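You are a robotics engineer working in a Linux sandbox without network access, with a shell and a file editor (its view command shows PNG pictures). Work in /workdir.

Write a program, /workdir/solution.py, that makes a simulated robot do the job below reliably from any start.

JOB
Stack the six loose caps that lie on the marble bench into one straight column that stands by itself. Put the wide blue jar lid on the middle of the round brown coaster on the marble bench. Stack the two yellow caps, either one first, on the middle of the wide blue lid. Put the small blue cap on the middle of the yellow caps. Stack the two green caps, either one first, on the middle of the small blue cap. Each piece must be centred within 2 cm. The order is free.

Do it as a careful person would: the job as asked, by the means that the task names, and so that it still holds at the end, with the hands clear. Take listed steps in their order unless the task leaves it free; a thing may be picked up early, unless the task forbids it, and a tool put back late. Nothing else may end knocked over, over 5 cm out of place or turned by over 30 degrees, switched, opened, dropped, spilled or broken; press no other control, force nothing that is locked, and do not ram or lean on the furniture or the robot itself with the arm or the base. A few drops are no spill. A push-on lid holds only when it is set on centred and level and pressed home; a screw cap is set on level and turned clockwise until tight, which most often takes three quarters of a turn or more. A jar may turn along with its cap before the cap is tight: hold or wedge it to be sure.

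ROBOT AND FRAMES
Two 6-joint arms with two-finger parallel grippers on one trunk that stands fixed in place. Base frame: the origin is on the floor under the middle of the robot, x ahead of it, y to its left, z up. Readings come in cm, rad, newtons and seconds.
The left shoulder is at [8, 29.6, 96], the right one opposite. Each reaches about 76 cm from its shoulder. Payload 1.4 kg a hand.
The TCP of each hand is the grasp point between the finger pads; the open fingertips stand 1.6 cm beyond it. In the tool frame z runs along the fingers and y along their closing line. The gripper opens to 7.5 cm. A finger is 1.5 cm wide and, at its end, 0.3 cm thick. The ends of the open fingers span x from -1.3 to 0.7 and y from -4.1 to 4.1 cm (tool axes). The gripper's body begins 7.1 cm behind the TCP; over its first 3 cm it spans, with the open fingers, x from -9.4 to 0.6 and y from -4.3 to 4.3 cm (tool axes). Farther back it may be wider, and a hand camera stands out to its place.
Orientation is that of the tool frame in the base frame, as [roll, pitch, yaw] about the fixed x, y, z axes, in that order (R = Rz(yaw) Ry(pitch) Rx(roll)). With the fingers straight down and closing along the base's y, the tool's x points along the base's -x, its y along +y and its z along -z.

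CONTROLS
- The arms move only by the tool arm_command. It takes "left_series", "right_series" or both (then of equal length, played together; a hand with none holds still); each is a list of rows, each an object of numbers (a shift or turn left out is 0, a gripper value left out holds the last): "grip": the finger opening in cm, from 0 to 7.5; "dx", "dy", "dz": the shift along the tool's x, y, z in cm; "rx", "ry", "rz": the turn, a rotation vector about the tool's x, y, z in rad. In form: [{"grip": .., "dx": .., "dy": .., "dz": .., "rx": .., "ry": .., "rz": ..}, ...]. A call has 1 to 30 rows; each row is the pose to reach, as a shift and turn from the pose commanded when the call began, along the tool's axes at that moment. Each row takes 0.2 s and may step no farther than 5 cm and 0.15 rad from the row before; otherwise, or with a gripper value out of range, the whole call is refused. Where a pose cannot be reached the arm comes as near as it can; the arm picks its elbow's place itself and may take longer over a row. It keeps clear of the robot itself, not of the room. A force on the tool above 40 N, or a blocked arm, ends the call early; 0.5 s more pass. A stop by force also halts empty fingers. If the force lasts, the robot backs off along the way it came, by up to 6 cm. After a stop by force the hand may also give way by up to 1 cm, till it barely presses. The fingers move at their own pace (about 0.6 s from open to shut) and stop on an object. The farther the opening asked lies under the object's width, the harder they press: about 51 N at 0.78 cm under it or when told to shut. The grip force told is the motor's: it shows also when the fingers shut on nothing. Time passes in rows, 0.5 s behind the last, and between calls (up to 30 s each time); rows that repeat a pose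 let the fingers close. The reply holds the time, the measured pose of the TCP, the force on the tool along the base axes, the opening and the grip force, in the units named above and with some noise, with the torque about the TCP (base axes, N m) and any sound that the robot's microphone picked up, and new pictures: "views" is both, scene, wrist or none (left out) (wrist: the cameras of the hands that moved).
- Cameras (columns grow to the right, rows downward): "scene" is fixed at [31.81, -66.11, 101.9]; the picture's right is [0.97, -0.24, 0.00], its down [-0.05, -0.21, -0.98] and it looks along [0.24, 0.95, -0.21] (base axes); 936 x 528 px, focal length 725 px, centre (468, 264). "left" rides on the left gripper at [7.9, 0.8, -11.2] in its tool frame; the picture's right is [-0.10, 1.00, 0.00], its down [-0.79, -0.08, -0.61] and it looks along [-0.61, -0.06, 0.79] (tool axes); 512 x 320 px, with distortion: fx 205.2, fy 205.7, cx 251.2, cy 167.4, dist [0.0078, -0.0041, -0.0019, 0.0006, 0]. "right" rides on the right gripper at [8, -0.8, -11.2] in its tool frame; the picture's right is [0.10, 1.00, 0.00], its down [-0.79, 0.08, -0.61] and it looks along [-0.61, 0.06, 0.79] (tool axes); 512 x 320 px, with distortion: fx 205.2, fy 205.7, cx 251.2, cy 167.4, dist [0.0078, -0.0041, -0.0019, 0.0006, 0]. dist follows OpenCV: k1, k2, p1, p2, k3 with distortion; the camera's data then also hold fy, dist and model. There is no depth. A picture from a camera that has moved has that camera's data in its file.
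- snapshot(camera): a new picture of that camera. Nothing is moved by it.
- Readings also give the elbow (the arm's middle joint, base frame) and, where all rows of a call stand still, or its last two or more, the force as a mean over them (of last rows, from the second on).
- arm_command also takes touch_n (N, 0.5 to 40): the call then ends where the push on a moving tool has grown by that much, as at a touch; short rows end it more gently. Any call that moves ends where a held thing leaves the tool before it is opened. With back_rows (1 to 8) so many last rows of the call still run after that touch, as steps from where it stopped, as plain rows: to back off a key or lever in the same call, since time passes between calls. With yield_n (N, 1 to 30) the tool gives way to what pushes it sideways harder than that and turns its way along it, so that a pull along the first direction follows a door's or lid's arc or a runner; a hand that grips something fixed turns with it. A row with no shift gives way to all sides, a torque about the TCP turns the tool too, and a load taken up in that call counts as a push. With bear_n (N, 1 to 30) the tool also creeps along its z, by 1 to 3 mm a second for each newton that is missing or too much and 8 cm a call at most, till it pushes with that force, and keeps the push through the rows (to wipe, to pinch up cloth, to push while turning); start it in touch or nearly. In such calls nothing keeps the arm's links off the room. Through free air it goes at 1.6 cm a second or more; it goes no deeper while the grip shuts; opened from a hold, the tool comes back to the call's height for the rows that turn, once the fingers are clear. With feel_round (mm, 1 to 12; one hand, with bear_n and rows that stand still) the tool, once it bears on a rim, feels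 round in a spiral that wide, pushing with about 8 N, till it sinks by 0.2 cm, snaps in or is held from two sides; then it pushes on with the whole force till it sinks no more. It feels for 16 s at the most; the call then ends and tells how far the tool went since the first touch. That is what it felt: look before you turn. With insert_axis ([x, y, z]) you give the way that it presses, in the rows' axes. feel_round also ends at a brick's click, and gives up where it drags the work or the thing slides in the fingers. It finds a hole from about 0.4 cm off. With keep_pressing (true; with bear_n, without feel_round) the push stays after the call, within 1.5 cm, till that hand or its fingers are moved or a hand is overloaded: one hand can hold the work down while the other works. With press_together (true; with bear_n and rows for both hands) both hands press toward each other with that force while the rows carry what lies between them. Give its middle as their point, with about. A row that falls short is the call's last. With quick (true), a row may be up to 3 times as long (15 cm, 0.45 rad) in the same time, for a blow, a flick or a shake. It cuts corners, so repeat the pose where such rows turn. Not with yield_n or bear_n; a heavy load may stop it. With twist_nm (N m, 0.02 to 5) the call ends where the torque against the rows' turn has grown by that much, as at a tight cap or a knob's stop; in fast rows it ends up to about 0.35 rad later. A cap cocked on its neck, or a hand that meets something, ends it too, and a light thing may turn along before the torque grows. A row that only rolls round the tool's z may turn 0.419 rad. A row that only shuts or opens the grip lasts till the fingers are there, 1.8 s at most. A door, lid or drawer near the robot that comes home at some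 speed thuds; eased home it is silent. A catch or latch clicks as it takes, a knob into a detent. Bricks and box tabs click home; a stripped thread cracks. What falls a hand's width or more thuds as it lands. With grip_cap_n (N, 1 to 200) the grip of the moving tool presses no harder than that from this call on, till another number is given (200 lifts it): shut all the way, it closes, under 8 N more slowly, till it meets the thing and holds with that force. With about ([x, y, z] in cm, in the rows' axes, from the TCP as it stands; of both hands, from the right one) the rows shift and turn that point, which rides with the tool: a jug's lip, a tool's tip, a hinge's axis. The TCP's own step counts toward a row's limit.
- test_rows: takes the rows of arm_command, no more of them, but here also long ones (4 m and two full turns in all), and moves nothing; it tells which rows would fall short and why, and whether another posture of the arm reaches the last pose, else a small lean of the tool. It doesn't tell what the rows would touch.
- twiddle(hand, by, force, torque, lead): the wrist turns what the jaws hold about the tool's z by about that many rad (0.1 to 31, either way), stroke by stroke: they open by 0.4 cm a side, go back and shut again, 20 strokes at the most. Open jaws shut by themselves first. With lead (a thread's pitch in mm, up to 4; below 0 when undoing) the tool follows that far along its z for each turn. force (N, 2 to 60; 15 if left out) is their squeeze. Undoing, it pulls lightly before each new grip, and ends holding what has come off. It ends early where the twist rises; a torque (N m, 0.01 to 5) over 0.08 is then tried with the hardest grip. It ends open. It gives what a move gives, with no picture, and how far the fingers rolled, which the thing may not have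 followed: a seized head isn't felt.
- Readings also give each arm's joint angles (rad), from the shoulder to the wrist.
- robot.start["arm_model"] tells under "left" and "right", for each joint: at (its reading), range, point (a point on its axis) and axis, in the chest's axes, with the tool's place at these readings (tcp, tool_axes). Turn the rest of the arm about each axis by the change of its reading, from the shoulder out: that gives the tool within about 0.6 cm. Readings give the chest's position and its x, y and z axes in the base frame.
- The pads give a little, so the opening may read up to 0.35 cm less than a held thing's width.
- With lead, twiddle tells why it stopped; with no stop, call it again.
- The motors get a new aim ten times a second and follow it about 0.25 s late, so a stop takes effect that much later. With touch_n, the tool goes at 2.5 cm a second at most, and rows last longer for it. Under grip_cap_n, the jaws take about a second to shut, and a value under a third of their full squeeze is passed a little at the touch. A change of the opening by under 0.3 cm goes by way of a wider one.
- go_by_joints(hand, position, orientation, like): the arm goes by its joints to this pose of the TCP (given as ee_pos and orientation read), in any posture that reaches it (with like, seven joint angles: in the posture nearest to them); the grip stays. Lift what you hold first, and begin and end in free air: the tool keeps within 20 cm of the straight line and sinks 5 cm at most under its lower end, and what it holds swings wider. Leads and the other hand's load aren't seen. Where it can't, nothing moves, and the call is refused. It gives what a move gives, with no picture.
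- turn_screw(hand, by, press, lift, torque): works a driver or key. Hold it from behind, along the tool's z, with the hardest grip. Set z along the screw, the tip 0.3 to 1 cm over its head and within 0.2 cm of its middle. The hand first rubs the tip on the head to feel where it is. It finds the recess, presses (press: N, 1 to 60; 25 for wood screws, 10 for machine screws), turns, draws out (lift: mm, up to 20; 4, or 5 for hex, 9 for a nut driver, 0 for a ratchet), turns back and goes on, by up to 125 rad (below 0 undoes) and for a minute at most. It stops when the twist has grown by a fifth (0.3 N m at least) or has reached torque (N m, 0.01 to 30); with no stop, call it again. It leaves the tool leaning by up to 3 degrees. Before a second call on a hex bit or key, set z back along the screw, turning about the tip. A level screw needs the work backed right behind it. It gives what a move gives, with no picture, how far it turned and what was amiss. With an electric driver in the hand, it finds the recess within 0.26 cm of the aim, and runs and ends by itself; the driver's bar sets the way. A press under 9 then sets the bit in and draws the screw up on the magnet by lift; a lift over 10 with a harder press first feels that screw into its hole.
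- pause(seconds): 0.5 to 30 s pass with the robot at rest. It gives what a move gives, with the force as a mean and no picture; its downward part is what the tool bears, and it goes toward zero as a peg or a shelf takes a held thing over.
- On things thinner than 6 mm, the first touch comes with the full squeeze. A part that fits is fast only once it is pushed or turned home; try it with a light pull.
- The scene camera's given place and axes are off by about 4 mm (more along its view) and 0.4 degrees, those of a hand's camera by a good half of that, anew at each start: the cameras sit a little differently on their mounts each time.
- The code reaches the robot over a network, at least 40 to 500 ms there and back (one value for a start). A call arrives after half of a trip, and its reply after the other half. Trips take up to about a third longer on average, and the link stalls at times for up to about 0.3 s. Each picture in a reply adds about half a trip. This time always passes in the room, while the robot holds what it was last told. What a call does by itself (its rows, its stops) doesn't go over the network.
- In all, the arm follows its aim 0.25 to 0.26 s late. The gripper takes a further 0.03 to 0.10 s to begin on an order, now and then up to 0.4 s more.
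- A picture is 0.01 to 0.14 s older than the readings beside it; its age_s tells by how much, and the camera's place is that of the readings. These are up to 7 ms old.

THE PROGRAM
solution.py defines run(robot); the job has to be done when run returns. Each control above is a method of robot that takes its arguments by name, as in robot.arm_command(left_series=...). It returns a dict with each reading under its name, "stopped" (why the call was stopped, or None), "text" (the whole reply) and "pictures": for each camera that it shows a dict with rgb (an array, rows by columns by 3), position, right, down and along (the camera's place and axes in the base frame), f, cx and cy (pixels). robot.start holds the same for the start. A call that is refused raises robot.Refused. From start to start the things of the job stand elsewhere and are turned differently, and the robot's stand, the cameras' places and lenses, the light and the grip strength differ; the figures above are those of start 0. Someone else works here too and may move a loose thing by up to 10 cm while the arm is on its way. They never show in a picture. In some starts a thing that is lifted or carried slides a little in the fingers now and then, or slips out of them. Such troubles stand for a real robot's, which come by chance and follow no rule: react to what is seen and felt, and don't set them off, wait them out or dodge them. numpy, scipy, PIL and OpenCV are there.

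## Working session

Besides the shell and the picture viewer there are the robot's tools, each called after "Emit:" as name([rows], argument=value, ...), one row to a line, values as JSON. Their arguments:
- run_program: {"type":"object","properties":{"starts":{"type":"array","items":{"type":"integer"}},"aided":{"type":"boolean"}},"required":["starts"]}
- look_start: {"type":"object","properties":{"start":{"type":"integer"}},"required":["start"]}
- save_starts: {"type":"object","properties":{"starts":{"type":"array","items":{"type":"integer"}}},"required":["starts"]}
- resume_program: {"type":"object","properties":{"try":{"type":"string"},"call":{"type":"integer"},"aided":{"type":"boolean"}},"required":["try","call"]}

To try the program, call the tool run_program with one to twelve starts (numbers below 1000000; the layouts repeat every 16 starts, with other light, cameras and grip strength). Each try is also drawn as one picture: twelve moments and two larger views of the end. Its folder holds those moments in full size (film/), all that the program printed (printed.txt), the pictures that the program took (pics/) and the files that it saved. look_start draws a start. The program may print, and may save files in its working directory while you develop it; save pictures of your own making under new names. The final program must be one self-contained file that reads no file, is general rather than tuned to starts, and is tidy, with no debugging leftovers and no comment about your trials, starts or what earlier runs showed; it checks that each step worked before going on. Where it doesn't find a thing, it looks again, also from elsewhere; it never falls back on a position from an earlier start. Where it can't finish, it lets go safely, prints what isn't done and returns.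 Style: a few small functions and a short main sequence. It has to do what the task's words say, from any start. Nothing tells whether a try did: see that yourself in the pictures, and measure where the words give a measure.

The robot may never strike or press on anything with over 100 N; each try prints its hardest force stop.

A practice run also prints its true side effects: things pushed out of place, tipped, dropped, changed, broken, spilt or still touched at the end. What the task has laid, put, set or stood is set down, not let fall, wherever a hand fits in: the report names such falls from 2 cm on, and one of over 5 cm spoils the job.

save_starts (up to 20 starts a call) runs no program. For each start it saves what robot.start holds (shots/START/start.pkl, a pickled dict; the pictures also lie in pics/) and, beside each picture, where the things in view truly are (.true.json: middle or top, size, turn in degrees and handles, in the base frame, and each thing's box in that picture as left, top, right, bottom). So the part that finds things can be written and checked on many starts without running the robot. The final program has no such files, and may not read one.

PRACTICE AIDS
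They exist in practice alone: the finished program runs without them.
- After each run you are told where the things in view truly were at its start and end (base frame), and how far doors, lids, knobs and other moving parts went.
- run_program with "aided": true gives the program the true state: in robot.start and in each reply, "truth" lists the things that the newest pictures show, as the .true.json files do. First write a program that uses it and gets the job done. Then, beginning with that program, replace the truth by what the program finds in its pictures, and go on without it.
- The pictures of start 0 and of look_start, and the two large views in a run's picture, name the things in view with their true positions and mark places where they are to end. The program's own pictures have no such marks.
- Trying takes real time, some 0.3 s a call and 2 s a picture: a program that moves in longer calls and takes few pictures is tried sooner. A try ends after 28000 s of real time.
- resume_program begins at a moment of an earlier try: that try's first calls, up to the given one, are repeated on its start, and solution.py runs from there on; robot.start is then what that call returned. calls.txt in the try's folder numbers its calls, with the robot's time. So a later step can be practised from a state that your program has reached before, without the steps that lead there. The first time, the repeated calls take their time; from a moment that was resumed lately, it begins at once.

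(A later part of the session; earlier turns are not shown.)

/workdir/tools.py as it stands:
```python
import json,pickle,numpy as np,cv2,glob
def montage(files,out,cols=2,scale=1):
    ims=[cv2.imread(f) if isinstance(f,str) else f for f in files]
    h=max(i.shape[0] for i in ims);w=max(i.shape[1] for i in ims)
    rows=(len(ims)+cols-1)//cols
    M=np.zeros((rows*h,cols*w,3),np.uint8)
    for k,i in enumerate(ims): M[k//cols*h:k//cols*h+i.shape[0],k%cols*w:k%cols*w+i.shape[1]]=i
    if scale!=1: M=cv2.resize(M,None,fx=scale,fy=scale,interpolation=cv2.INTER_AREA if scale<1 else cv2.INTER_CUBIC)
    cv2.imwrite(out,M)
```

View /workdir/v/a.png

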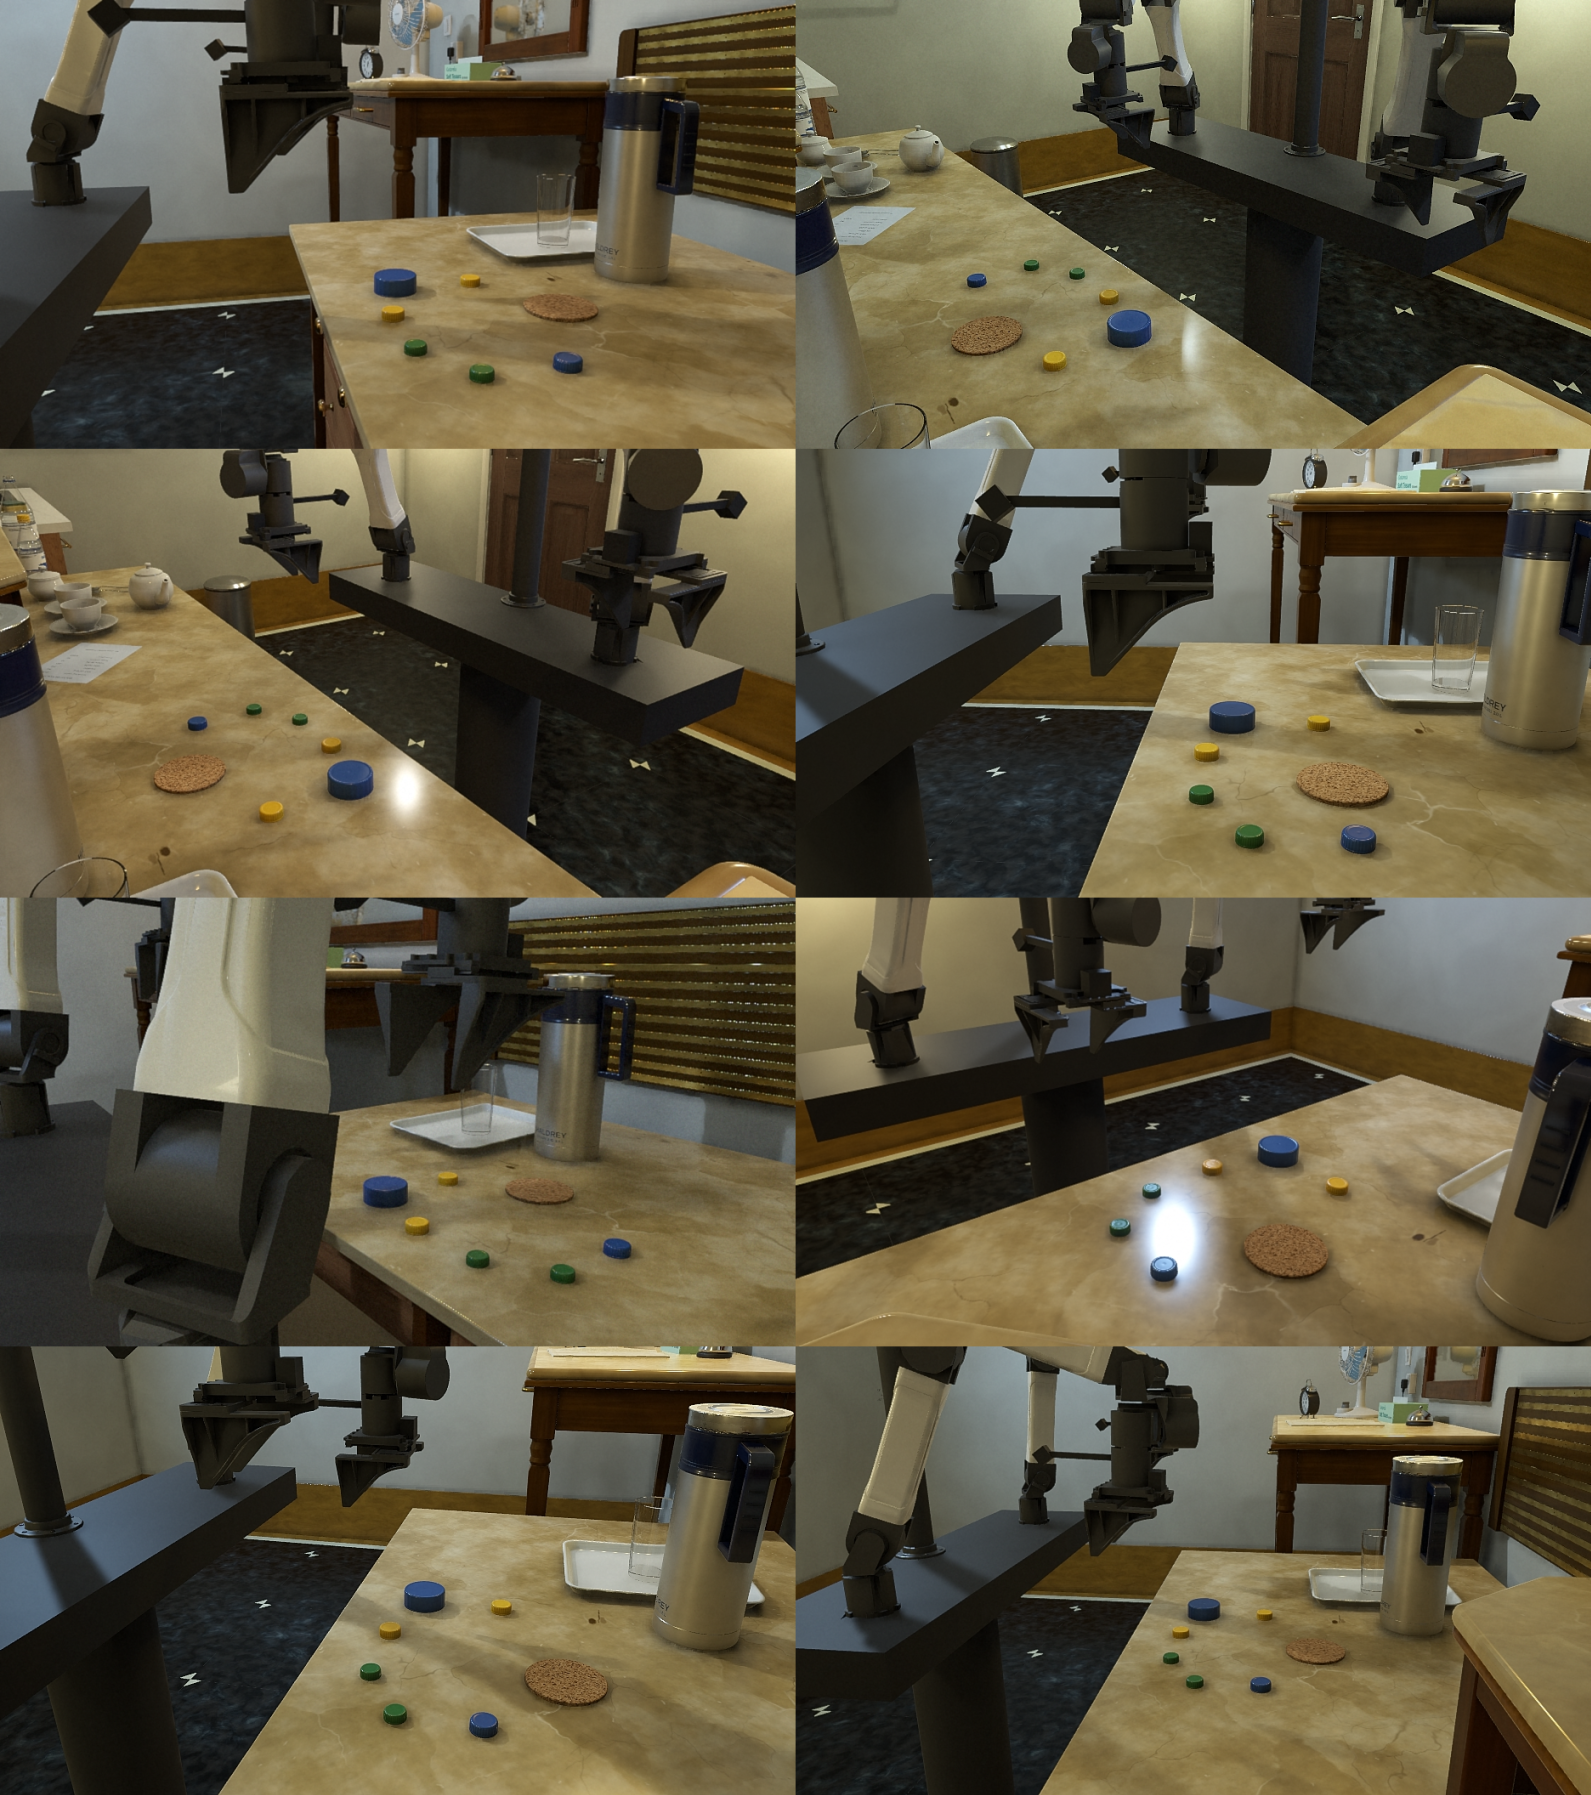

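View /workdir/v/b.png

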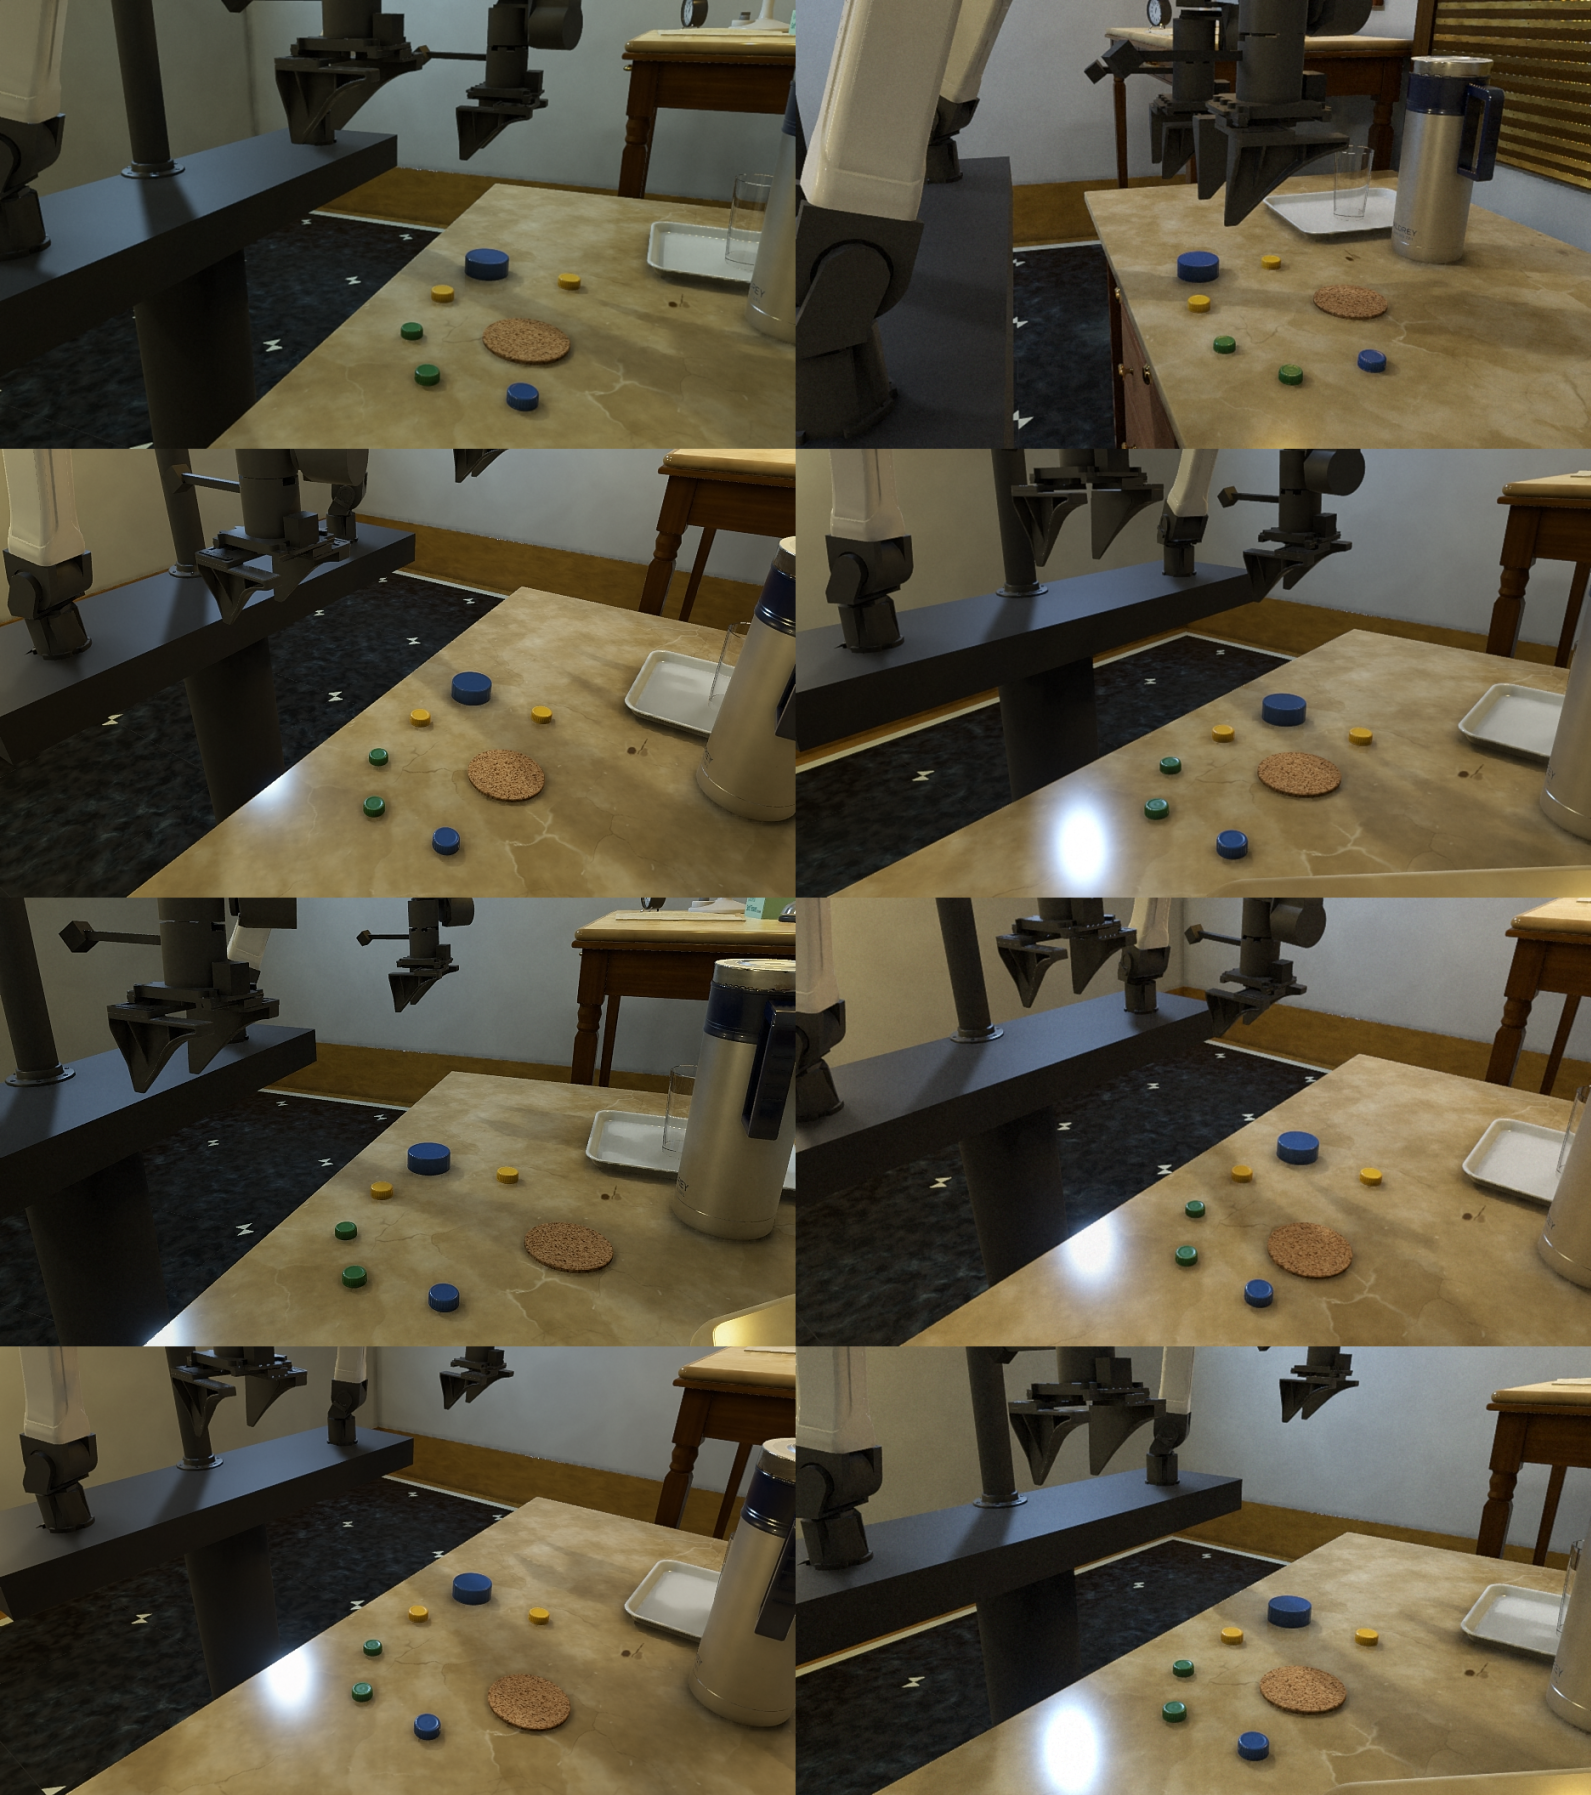

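```bash
cd /workdir; python3 -c "
from tools import *
montage([f'shots/{i}/pics/000_{c}.png' for i in (0,3,5,8,11,14) for c in ('right','left')],'v/a.png',3,1)
montage([f'shots/0/pics/000_right.png'],'v/b.png',1,3)
for i in (0,8):
  for c in ('right','left'): print(open(f'shots/{i}/pics/000_{c}.true.json').read())
"
```

```text
{"time_s": 0.0, "things": [{"name": "lid", "centre": [53.0, 20.0, 73.3], "size": [6.6, 6.5, 2.6], "yaw": -90.0, "tilt": 0, "foot_top_z": [72.0, 74.6], "box": [365, 173, 401, 202]}, {"name": "coaster", "centre": [73.2, 6.7, 72.3], "size": [10.0, 10.0, 0.6], "yaw": 91.0, "tilt": 0, "foot_top_z": [72.0, 72.6], "box": [285, 223, 298, 243]}, {"name": "lid", "centre": [65.0, 20.0, 72.6], "size": [3.2, 3.2, 1.3], "yaw": -90.0, "tilt": 0, "foot_top_z": [72.0, 73.3]}, {"name": "lid", "centre": [50.0, 9.0, 72.6], "size": [3.2, 3.2, 1.3], "yaw": -90.0, "tilt": 0, "foot_top_z": [72.0, 73.3], "box": [330, 166, 346, 180]}, {"name": "lid", "centre": [65.0, -10.0, 72.6], "size": [3.2, 3.2, 1.3], "yaw": -90.0, "tilt": 0, "foot_top_z": [72.0, 73.3], "box": [240, 207, 252, 218]}, {"name": "lid", "centre": [50.0, -2.0, 72.5], "size": [2.7, 2.7, 1.1], "yaw": -90.0, "tilt": 0, "foot_top_z": [72.0, 73.1], "box": [281, 163, 295, 176]}, {"name": "lid", "centre": [55.0, -10.0, 72.5], "size": [2.7, 2.7, 1.1], "yaw": -90.0, "tilt": 0, "foot_top_z": [72.0, 73.1], "box": [243, 178, 255, 190]}]}
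{"time_s": 0.0, "things": [{"name": "lid", "centre": [53.0, 20.0, 73.3], "size": [6.6, 6.5, 2.6], "yaw": -90.0, "tilt": 0, "foot_top_z": [72.0, 74.6], "box": [223, 153, 256, 187]}, {"name": "coaster", "centre": [73.2, 6.7, 72.3], "size": [10.0, 10.0, 0.6], "yaw": 91.0, "tilt": 0, "foot_top_z": [72.0, 72.6], "box": [206, 223, 221, 248]}, {"name": "lid", "centre": [65.0, 20.0, 72.6], "size": [3.2, 3.2, 1.3], "yaw": -90.0, "tilt": 0, "foot_top_z": [72.0, 73.3], "box": [241, 203, 255, 216]}, {"name": "lid", "centre": [50.0, 9.0, 72.6], "size": [3.2, 3.2, 1.3], "yaw": -90.0, "tilt": 0, "foot_top_z": [72.0, 73.3], "box": [172, 154, 189, 171]}, {"name": "lid", "centre": [65.0, -10.0, 72.6], "size": [3.2, 3.2, 1.3], "yaw": -90.0, "tilt": 0, "foot_top_z": [72.0, 73.3], "box": [117, 217, 131, 229]}, {"name": "lid", "centre": [50.0, -2.0, 72.5], "size": [2.7, 2.7, 1.1], "yaw": -90.0, "tilt": 0, "foot_top_z": [72.0, 73.1], "box": [119, 162, 135, 176]}, {"name": "lid", "centre": [55.0, -10.0, 72.5], "size": [2.7, 2.7, 1.1], "yaw": -90.0, "tilt": 0, "foot_top_z": [72.0, 73.1], "box": [94, 186, 110, 198]}]}
{"time_s": 0.0, "things": [{"name": "lid", "centre": [43.0, 15.0, 73.3], "size": [6.6, 6.5, 2.6], "yaw": -90.0, "tilt": 0, "foot_top_z": [72.0, 74.6], "box": [356, 129, 395, 162]}, {"name": "coaster", "centre": [52.8, -3.3, 72.3], "size": [10.0, 10.0, 0.6], "yaw": 15.0, "tilt": 0, "foot_top_z": [72.0, 72.6], "box": [256, 157, 299, 192]}, {"name": "lid", "centre": [55.0, 15.0, 72.6], "size": [3.2, 3.2, 1.3], "yaw": -90.0, "tilt": 0, "foot_top_z": [72.0, 73.3], "box": [344, 181, 359, 193]}, {"name": "lid", "centre": [40.0, 4.0, 72.6], "size": [3.2, 3.2, 1.3], "yaw": -90.0, "tilt": 0, "foot_top_z": [72.0, 73.3], "box": [316, 119, 335, 136]}, {"name": "lid", "centre": [55.0, -15.0, 72.6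], "size": [3.2, 3.2, 1.3], "yaw": -90.0, "tilt": 0, "foot_top_z": [72.0, 73.3], "box": [220, 175, 234, 188]}, {"name": "lid", "centre": [40.0, -7.0, 72.5], "size": [2.7, 2.7, 1.1], "yaw": -90.0, "tilt": 0, "foot_top_z": [72.0, 73.1], "box": [262, 116, 276, 131]}, {"name": "lid", "centre": [45.0, -15.0, 72.5], "size": [2.7, 2.7, 1.1], "yaw": -90.0, "tilt": 0, "foot_top_z": [72.0, 73.1], "box": [220, 137, 234, 151]}, {"name": "drinking glass", "centre": [78.6, 33.1, 79.0], "size": [7.1, 7.1, 13.2], "yaw": -90.0, "tilt": 0, "foot_top_z": [72.4, 85.6], "box": [377, 248, 419, 294]}, {"name": "steel flask", "centre": [82.6, 12.5, 86.6], "size": [18.0, 11.4, 29.2], "yaw": -87.0, "tilt": 0, "foot_top_z": [72.0, 101.2], "handles": [[83.1, 4.1, 93.3]], "box": [299, 250, 368, 334]}]}
{"time_s": 0.0, "things": [{"name": "lid", "centre": [43.0, 15.0, 73.3], "size": [6.6, 6.5, 2.6], "yaw": -90.0, "tilt": 0, "foot_top_z": [72.0, 74.6], "box": [202, 92, 249, 141]}, {"name": "coaster", "centre": [52.8, -3.3, 72.3], "size": [10.0, 10.0, 0.6], "yaw": 15.0, "tilt": 0, "foot_top_z": [72.0, 72.6], "box": [107, 154, 166, 198]}, {"name": "lid", "centre": [55.0, 15.0, 72.6], "size": [3.2, 3.2, 1.3], "yaw": -90.0, "tilt": 0, "foot_top_z": [72.0, 73.3], "box": [230, 168, 248, 186]}, {"name": "lid", "centre": [40.0, 4.0, 72.6], "size": [3.2, 3.2, 1.3], "yaw": -90.0, "tilt": 0, "foot_top_z": [72.0, 73.3], "box": [132, 92, 158, 116]}, {"name": "lid", "centre": [55.0, -15.0, 72.6], "size": [3.2, 3.2, 1.3], "yaw": -90.0, "tilt": 0, "foot_top_z": [72.0, 73.3], "box": [72, 186, 94, 201]}, {"name": "lid", "centre": [40.0, -7.0, 72.5], "size": [2.7, 2.7, 1.1], "yaw": -90.0, "tilt": 0, "foot_top_z": [72.0, 73.1], "box": [60, 103, 85, 124]}, {"name": "lid", "centre": [45.0, -15.0, 72.5], "size": [2.7, 2.7,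 1.1], "yaw": -90.0, "tilt": 0, "foot_top_z": [72.0, 73.1], "box": [33, 140, 57, 158]}, {"name": "drinking glass", "centre": [78.6, 33.1, 79.0], "size": [7.1, 7.1, 13.2], "yaw": -90.0, "tilt": 0, "foot_top_z": [72.4, 85.6]}, {"name": "steel flask", "centre": [82.6, 12.5, 86.6], "size": [18.0, 11.4, 29.2], "yaw": -87.0, "tilt": 0, "foot_top_z": [72.0, 101.2], "handles": [[83.1, 4.1, 93.3]], "box": [230, 243, 254, 266]}]}
```

View /workdir/v/a.png

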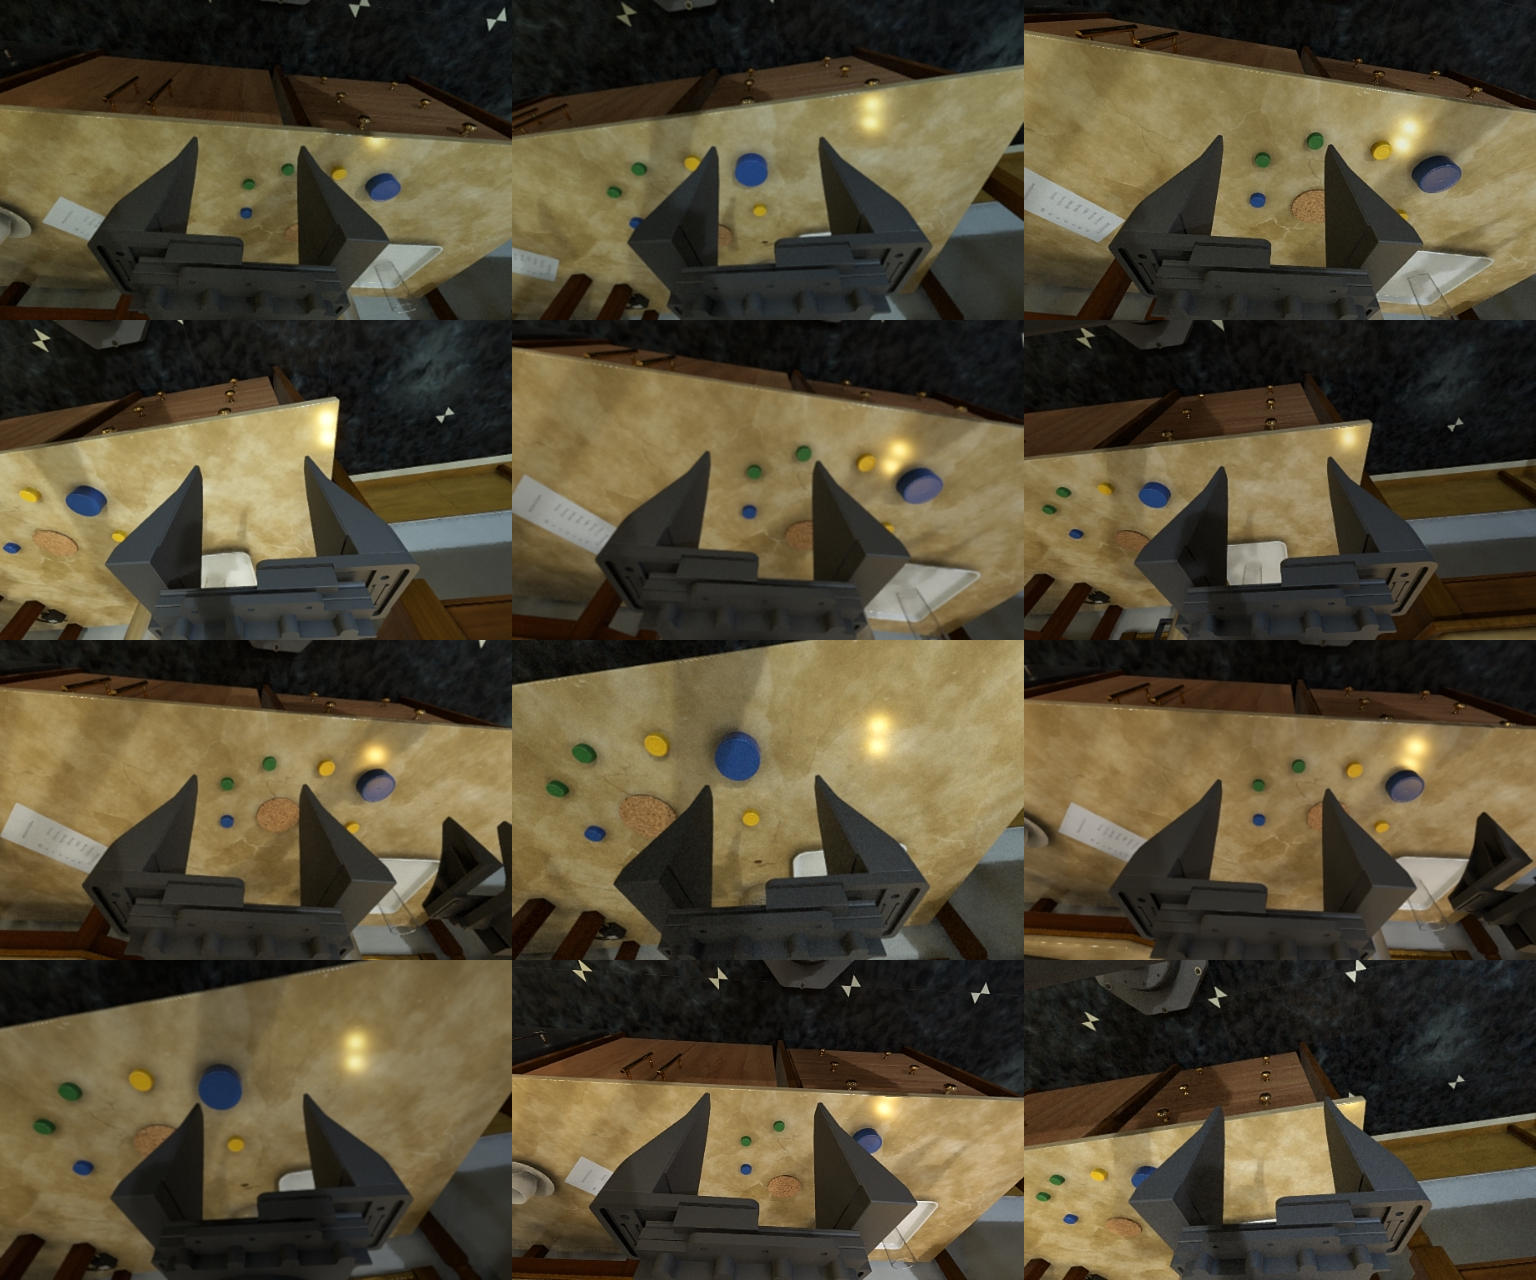

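View /workdir/v/b.png

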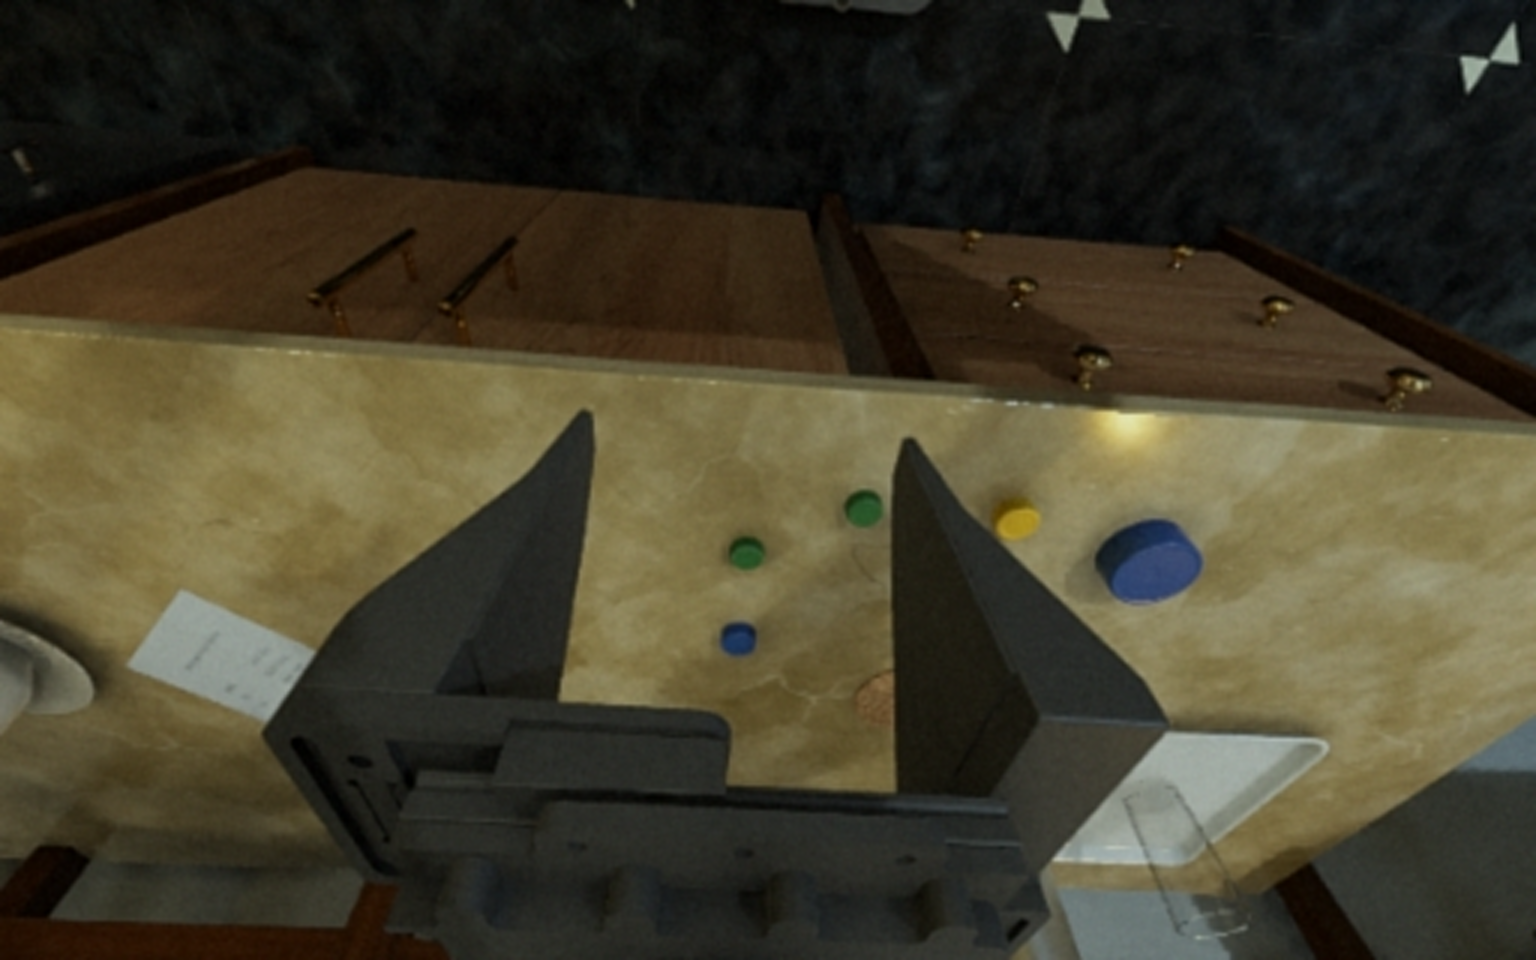

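```bash
cd /workdir; cat > kin.py <<'E'
import numpy as np,pickle
from scipy.spatial.transform import Rotation as Rot
from scipy.optimize import least_squares
def fk(m,q,chest=np.array([0,0,96.])):
    R=np.eye(3);t=np.zeros(3)
    for a,p,at,qq in zip(m['axis'],m['point'],m['at'],q):
        r=Rot.from_rotvec(np.array(a)*(qq-at)).as_matrix();p=np.array(p)
        t=t+R@(p-r@p);R=R@r
    return R@np.array(m['tcp'])+t+chest,R@np.array(m['tool_axes']).T
def toolR(az,tilt):
    return Rot.from_euler('ZY',[az,-tilt]).as_matrix()@np.diag([-1.,1,-1])
def ik(m,p,R):
    idx=[0,1,3,4,5,6];rg=np.array(m['range'])[idx]
    def f(x):
        q=np.zeros(7);q[idx]=x;P,Q=fk(m,q)
        return np.r_[P-p,30*Rot.from_matrix(Q@R.T).as_rotvec()]
    r=least_squares(f,np.array(m['at'])[idx],bounds=(rg[:,0],rg[:,1]))
    return r.x,np.linalg.norm(r.fun)
if __name__=='__main__':
    s=pickle.load(open('shots/0/start.pkl','rb'));m=s['arm_model']['left']
    print(fk(m,s['left_joint angles']))
    for i in (0,5,9):
      mm=pickle.load(open(f'shots/{i}/start.pkl','rb'))['arm_model']
      for h in mm:
        P=np.array(mm[h]['point']);A=np.array(mm[h]['tool_axes'])
        print(h,np.linalg.norm(P[3]-P[1]),np.linalg.norm(P[4]-P[3]),A@(np.array(mm[h]['tcp'])-P[4]),A@(np.array(mm[h]['tcp'])-P[6]))
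    for p in ([73.2,6.7,75],[72.2,6,75],[65,-10,74],[50,9,74],[40,4,74],[43,15,74]):
        az=np.arctan2(p[1]-30,p[0]-6)
        for t in (20,40,50,55,60):
            q,e=ik(m,np.array(p),toolR(az,np.radians(t)));print(p,t,q.round(2),round(e,2))
E
python3 kin.py
cat > stats.py <<'E'
from tools import *
def proj(p,X):
    d=np.asarray(X)-p['position'];return np.stack([p['cx']+p['f']*(d@p['right'])/(d@p['along']),p['cy']+p['f']*(d@p['down'])/(d@p['along'])],-1)
tiles=[]
for i in range(16):
    s=pickle.load(open(f'shots/{i}/start.pkl','rb'));p=s['pictures']['scene']
    T=json.load(open(f'shots/{i}/pics/000_scene.true.json'))['things'][:7]
    for t in T:
        b=t['box'];c=((b[0]+b[2])/2,(b[1]+b[3])/2);w=max(b[2]-b[0],30)*1.4
        if i in (0,4,5,9,13,14):
          tiles.append(cv2.resize(cv2.getRectSubPix(p['rgb'][...,::-1].copy(),(int(w),int(w)),c),(200,200),interpolation=cv2.INTER_CUBIC))
montage(tiles,'v/a.png',7)
E
python3 stats.py
```

```text
(array([37.09262964, 23.76475564, 94.39312453]), array([[-0.99989593, -0.00208094,  0.01336506],
       [-0.00196955,  0.99999597,  0.00293404],
       [-0.01336979,  0.00291423, -0.99989571]]))
left 26.398731030108248 25.223429584416152 [ 4.407569 -0.028135 24.033645] [ 4.403279e+00 -5.098000e-03  1.310289e+01]
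right 26.39604705254179 25.22184767220673 [ 4.3793   -0.043296 24.038008] [4.4005360e+00 2.8760000e-03 1.3107544e+01]
left 26.40134466272504 25.23009908819226 [ 4.355458 -0.07785  24.037318] [ 4.4010480e+00 -1.4350000e-03  1.3107309e+01]
right 26.401615480875407 25.22616498796439 [ 4.376825 -0.040935 24.037455] [ 4.391894e+00 -2.357000e-03  1.310689e+01]
left 26.399219685437675 25.22975425960388 [ 4.421816 -0.03901  24.033084] [ 4.3956320e+00 -2.9340000e-03  1.3102468e+01]
right 26.397251750892554 25.224402867065063 [ 4.384767 -0.041702 24.03006 ] [4.402590e+00 7.000000e-03 1.309984e+01]
[73.2, 6.7, 75] 20 [0.33 1.54 0.24 0.8  1.57 0.  ] 10.59
[73.2, 6.7, 75] 40 [ 0.33  1.59  0.24  0.53  1.57 -0.  ] 4.47
[73.2, 6.7, 75] 50 [ 0.33  1.62  0.24  0.38  1.57 -0.  ] 1.69
[73.2, 6.7, 75] 55 [ 0.33  1.64  0.24  0.29  1.57 -0.  ] 0.41
[73.2, 6.7, 75] 60 [ 0.33  1.5   0.6  -0.    1.57 -0.  ] 0.0
[72.2, 6, 75] 20 [0.35 1.54 0.24 0.81 1.57 0.  ] 10.03
[72.2, 6, 75] 40 [ 0.35  1.58  0.24  0.55  1.57 -0.  ] 3.88
[72.2, 6, 75] 50 [ 0.35  1.62  0.24  0.39  1.57 -0.  ] 1.08
[72.2, 6, 75] 55 [ 0.35  1.55  0.43  0.2   1.57 -0.  ] 0.0
[72.2, 6, 75] 60 [ 0.35  1.43  0.73 -0.07  1.57 -0.  ] 0.0
[65, -10, 74] 20 [0.6  1.56 0.24 0.78 1.57 0.  ] 10.7
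[65, -10, 74] 40 [ 0.6   1.6   0.24  0.51  1.57 -0.  ] 4.62
[65, -10, 74] 50 [ 0.6   1.64  0.24  0.36  1.57 -0.  ] 1.88
[65, -10, 74] 55 [ 0.6   1.66  0.24  0.27  1.57 -0.  ] 0.62
[65, -10, 74] 60 [ 0.6   1.55  0.54  0.01  1.57 -0.  ] 0.0
[50, 9, 74] 20 [ 0.45  0.94  1.43  0.42  1.57 -0.  ] 0.0
[50, 9, 74] 40 [ 0.45  0.78  1.91 -0.25  1.57 -0.  ] 0.0
[50, 9, 74] 50 [ 0.45  0.78  2.08 -0.59  1.57 -0.  ] 0.0
[50, 9, 74] 55 [ 0.45  0.8   2.14 -0.77  1.57 -0.  ] 0.0
[50, 9, 74] 60 [ 0.45  0.84  2.2  -0.95  1.57 -0.  ] 0.0
[40, 4, 74] 20 [ 0.65  0.76  1.8   0.24  1.57 -0.  ] 0.0
[40, 4, 74] 40 [ 0.65  0.65  2.2  -0.41  1.57 -0.  ] 0.0
[40, 4, 74] 50 [ 0.65  0.68  2.35 -0.76  1.57 -0.  ] 0.0
[40, 4, 74] 55 [ 0.65  0.72  2.41 -0.95  1.57 -0.  ] 0.0
[40, 4, 74] 60 [ 0.65  0.78  2.46 -1.14  1.57 -0.  ] 0.0
[43, 15, 74] 20 [ 0.39  0.68  1.95  0.16  1.57 -0.  ] 0.0
[43, 15, 74] 40 [ 0.39  0.59  2.33 -0.48  1.57 -0.  ] 0.0
[43, 15, 74] 50 [ 0.39  0.64  2.48 -0.85  1.57 -0.  ] 0.0
[43, 15, 74] 55 [ 0.39  0.69  2.53 -1.04  1.57 -0.  ] 0.0
[43, 15, 74] 60 [ 0.39  0.77  2.58 -1.25  1.57 -0.  ] 0.0
```

View /workdir/v/a.png

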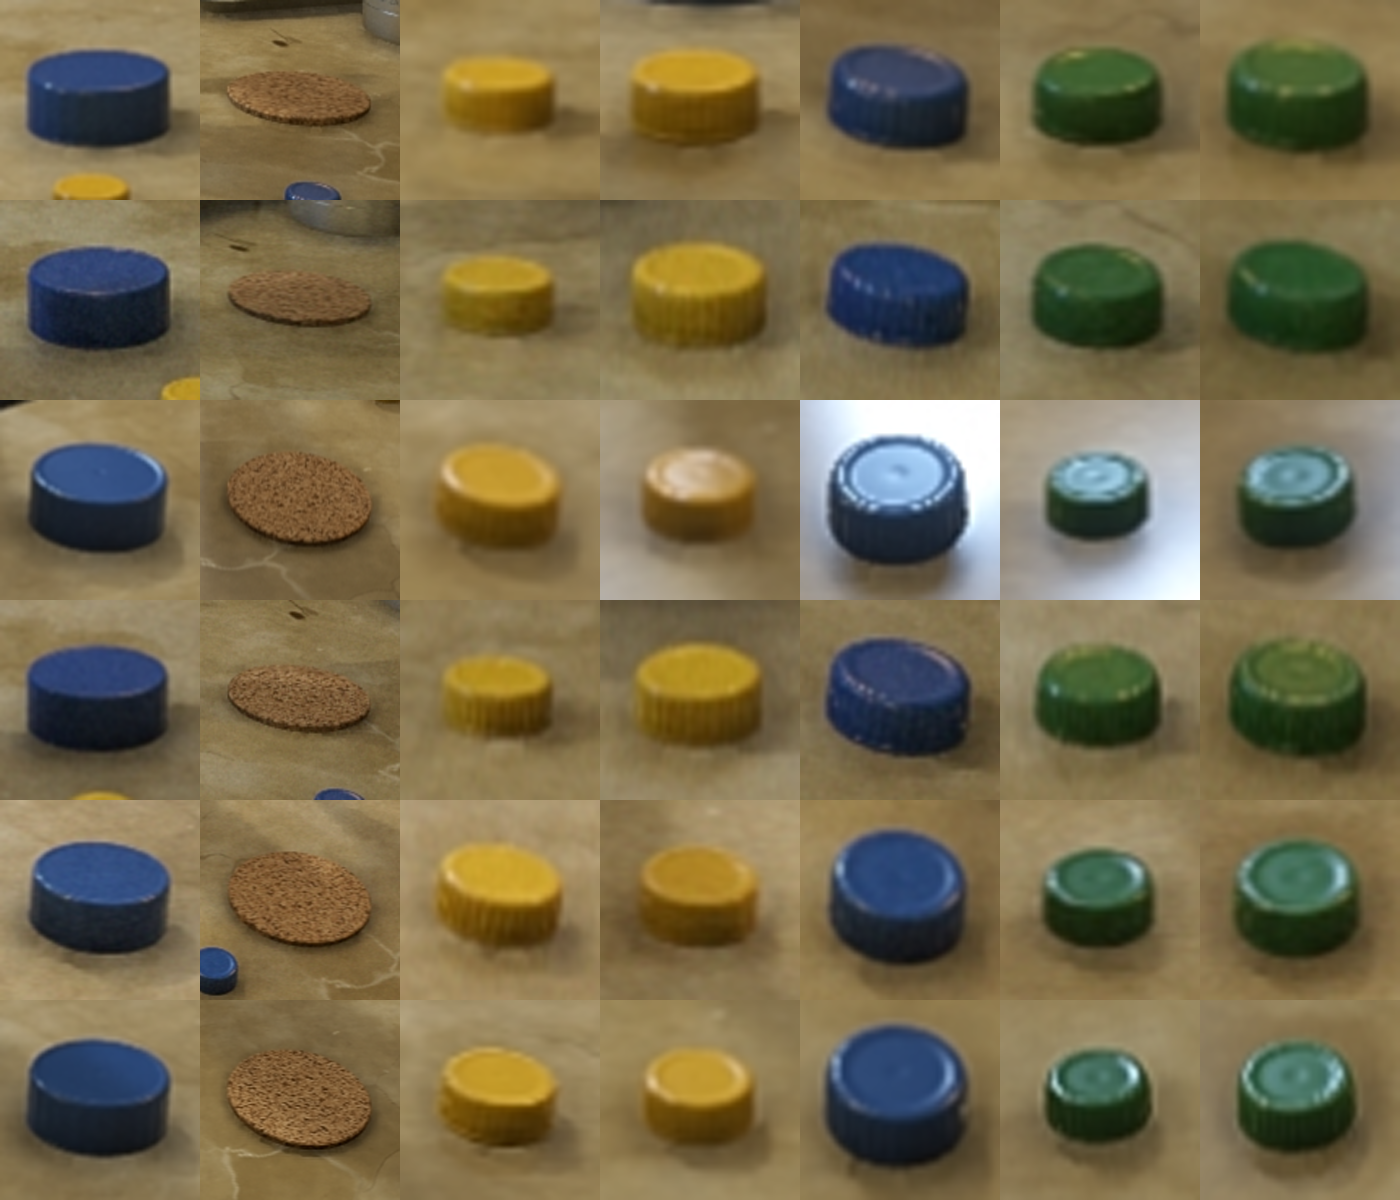

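```bash
cd /workdir; cat > exp_head.py <<'E'
import numpy as np,pickle,time
from scipy.spatial.transform import Rotation as Rot
LOG=[]
def toolR(az,tilt):
    return Rot.from_euler('ZY',[az,-tilt]).as_matrix()@np.diag([-1.,1,-1])
class Arm:
    def __init__(s,robot,h):
        s.robot=robot;s.h=h;s.read(robot.start);s.cp,s.cR=s.p.copy(),s.R.copy();s.base=np.array([6,30 if h=='left' else -30])
    def read(s,r):
        s.r=r;s.p=np.array(r[s.h+'_ee_pos']);s.R=Rot.from_euler('xyz',r[s.h+'_orientation']).as_matrix()
    def ori(s,p,t): return toolR(np.arctan2(p[1]-s.base[1],p[0]-s.base[0]),np.radians(t))
    def go(s,p,R,step=3,hold=1,grip=None,tag='',**k):
        d=s.cR.T@(np.array(p)-s.cp);w=Rot.from_matrix(s.cR.T@R).as_rotvec()
        n=int(max(1,np.ceil(np.linalg.norm(d)/step),np.ceil(np.linalg.norm(w)/.1)))
        rows=[dict(zip(('dx','dy','dz','rx','ry','rz'),map(float,np.r_[d,w]*min(1,(i+1)/n)))) for i in range(min(30,n+hold))]
        if grip is not None:
            for r in rows:r['grip']=grip
        r=s.robot.arm_command(**{s.h+'_series':rows},**k);s.read(r);s.cp,s.cR=np.array(p,float),R
        print(tag,s.h,'t',r['time_s'],'cmd',np.round(p,2),'err',(s.p-s.cp).round(2),np.degrees(Rot.from_matrix(s.R@R.T).as_rotvec()).round(2),'F',r[s.h+'_ft_force'],'q',r[s.h+'_joint angles'],'w',r[s.h+'_grip_width'],r['stopped'])
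        LOG.append(dict(h=s.h,cp=s.cp,cR=R,r=r,tag=tag));return r
def save(): pickle.dump(LOG,open('log.pkl','wb'))
E
cat exp_head.py - > solution.py <<'E'
def run(robot):
    for h in ('left','right'):
        a=Arm(robot,h);home=a.p.copy(),a.R.copy();sg=1 if h=='left' else -1
        P=[((42,12,90),10),((45,12,84),25),((48,12,80),25),((50,5,82),45),((55,0,82),45),((60,0,82),52),((68,8,82),57),((50,-2,80),52),((45,8,79),52),((42,10,84),52),((42,10,84),15)]
        for p,t in P:
            p=np.array(p,float);p[1]*=sg
            if h=='right' and p[0]>65: p[1]=-6
            r=a.go(p,a.ori(p,t),views='wrist')
        if h=='left':
            print(r['text'])
            p=np.array([55,10,84.]);R=a.ori(p,45);a.go(p,R)
            for ax in (2,1,0):
                for dd in [-.2]*6+[.2]*6:
                    p=p.copy();p[ax]+=dd;a.go(p,R,hold=0,tag='step')
        a.go(home[0]+[0,sg*15,0],home[1])
    save()
E
```

```text
(no output)
```

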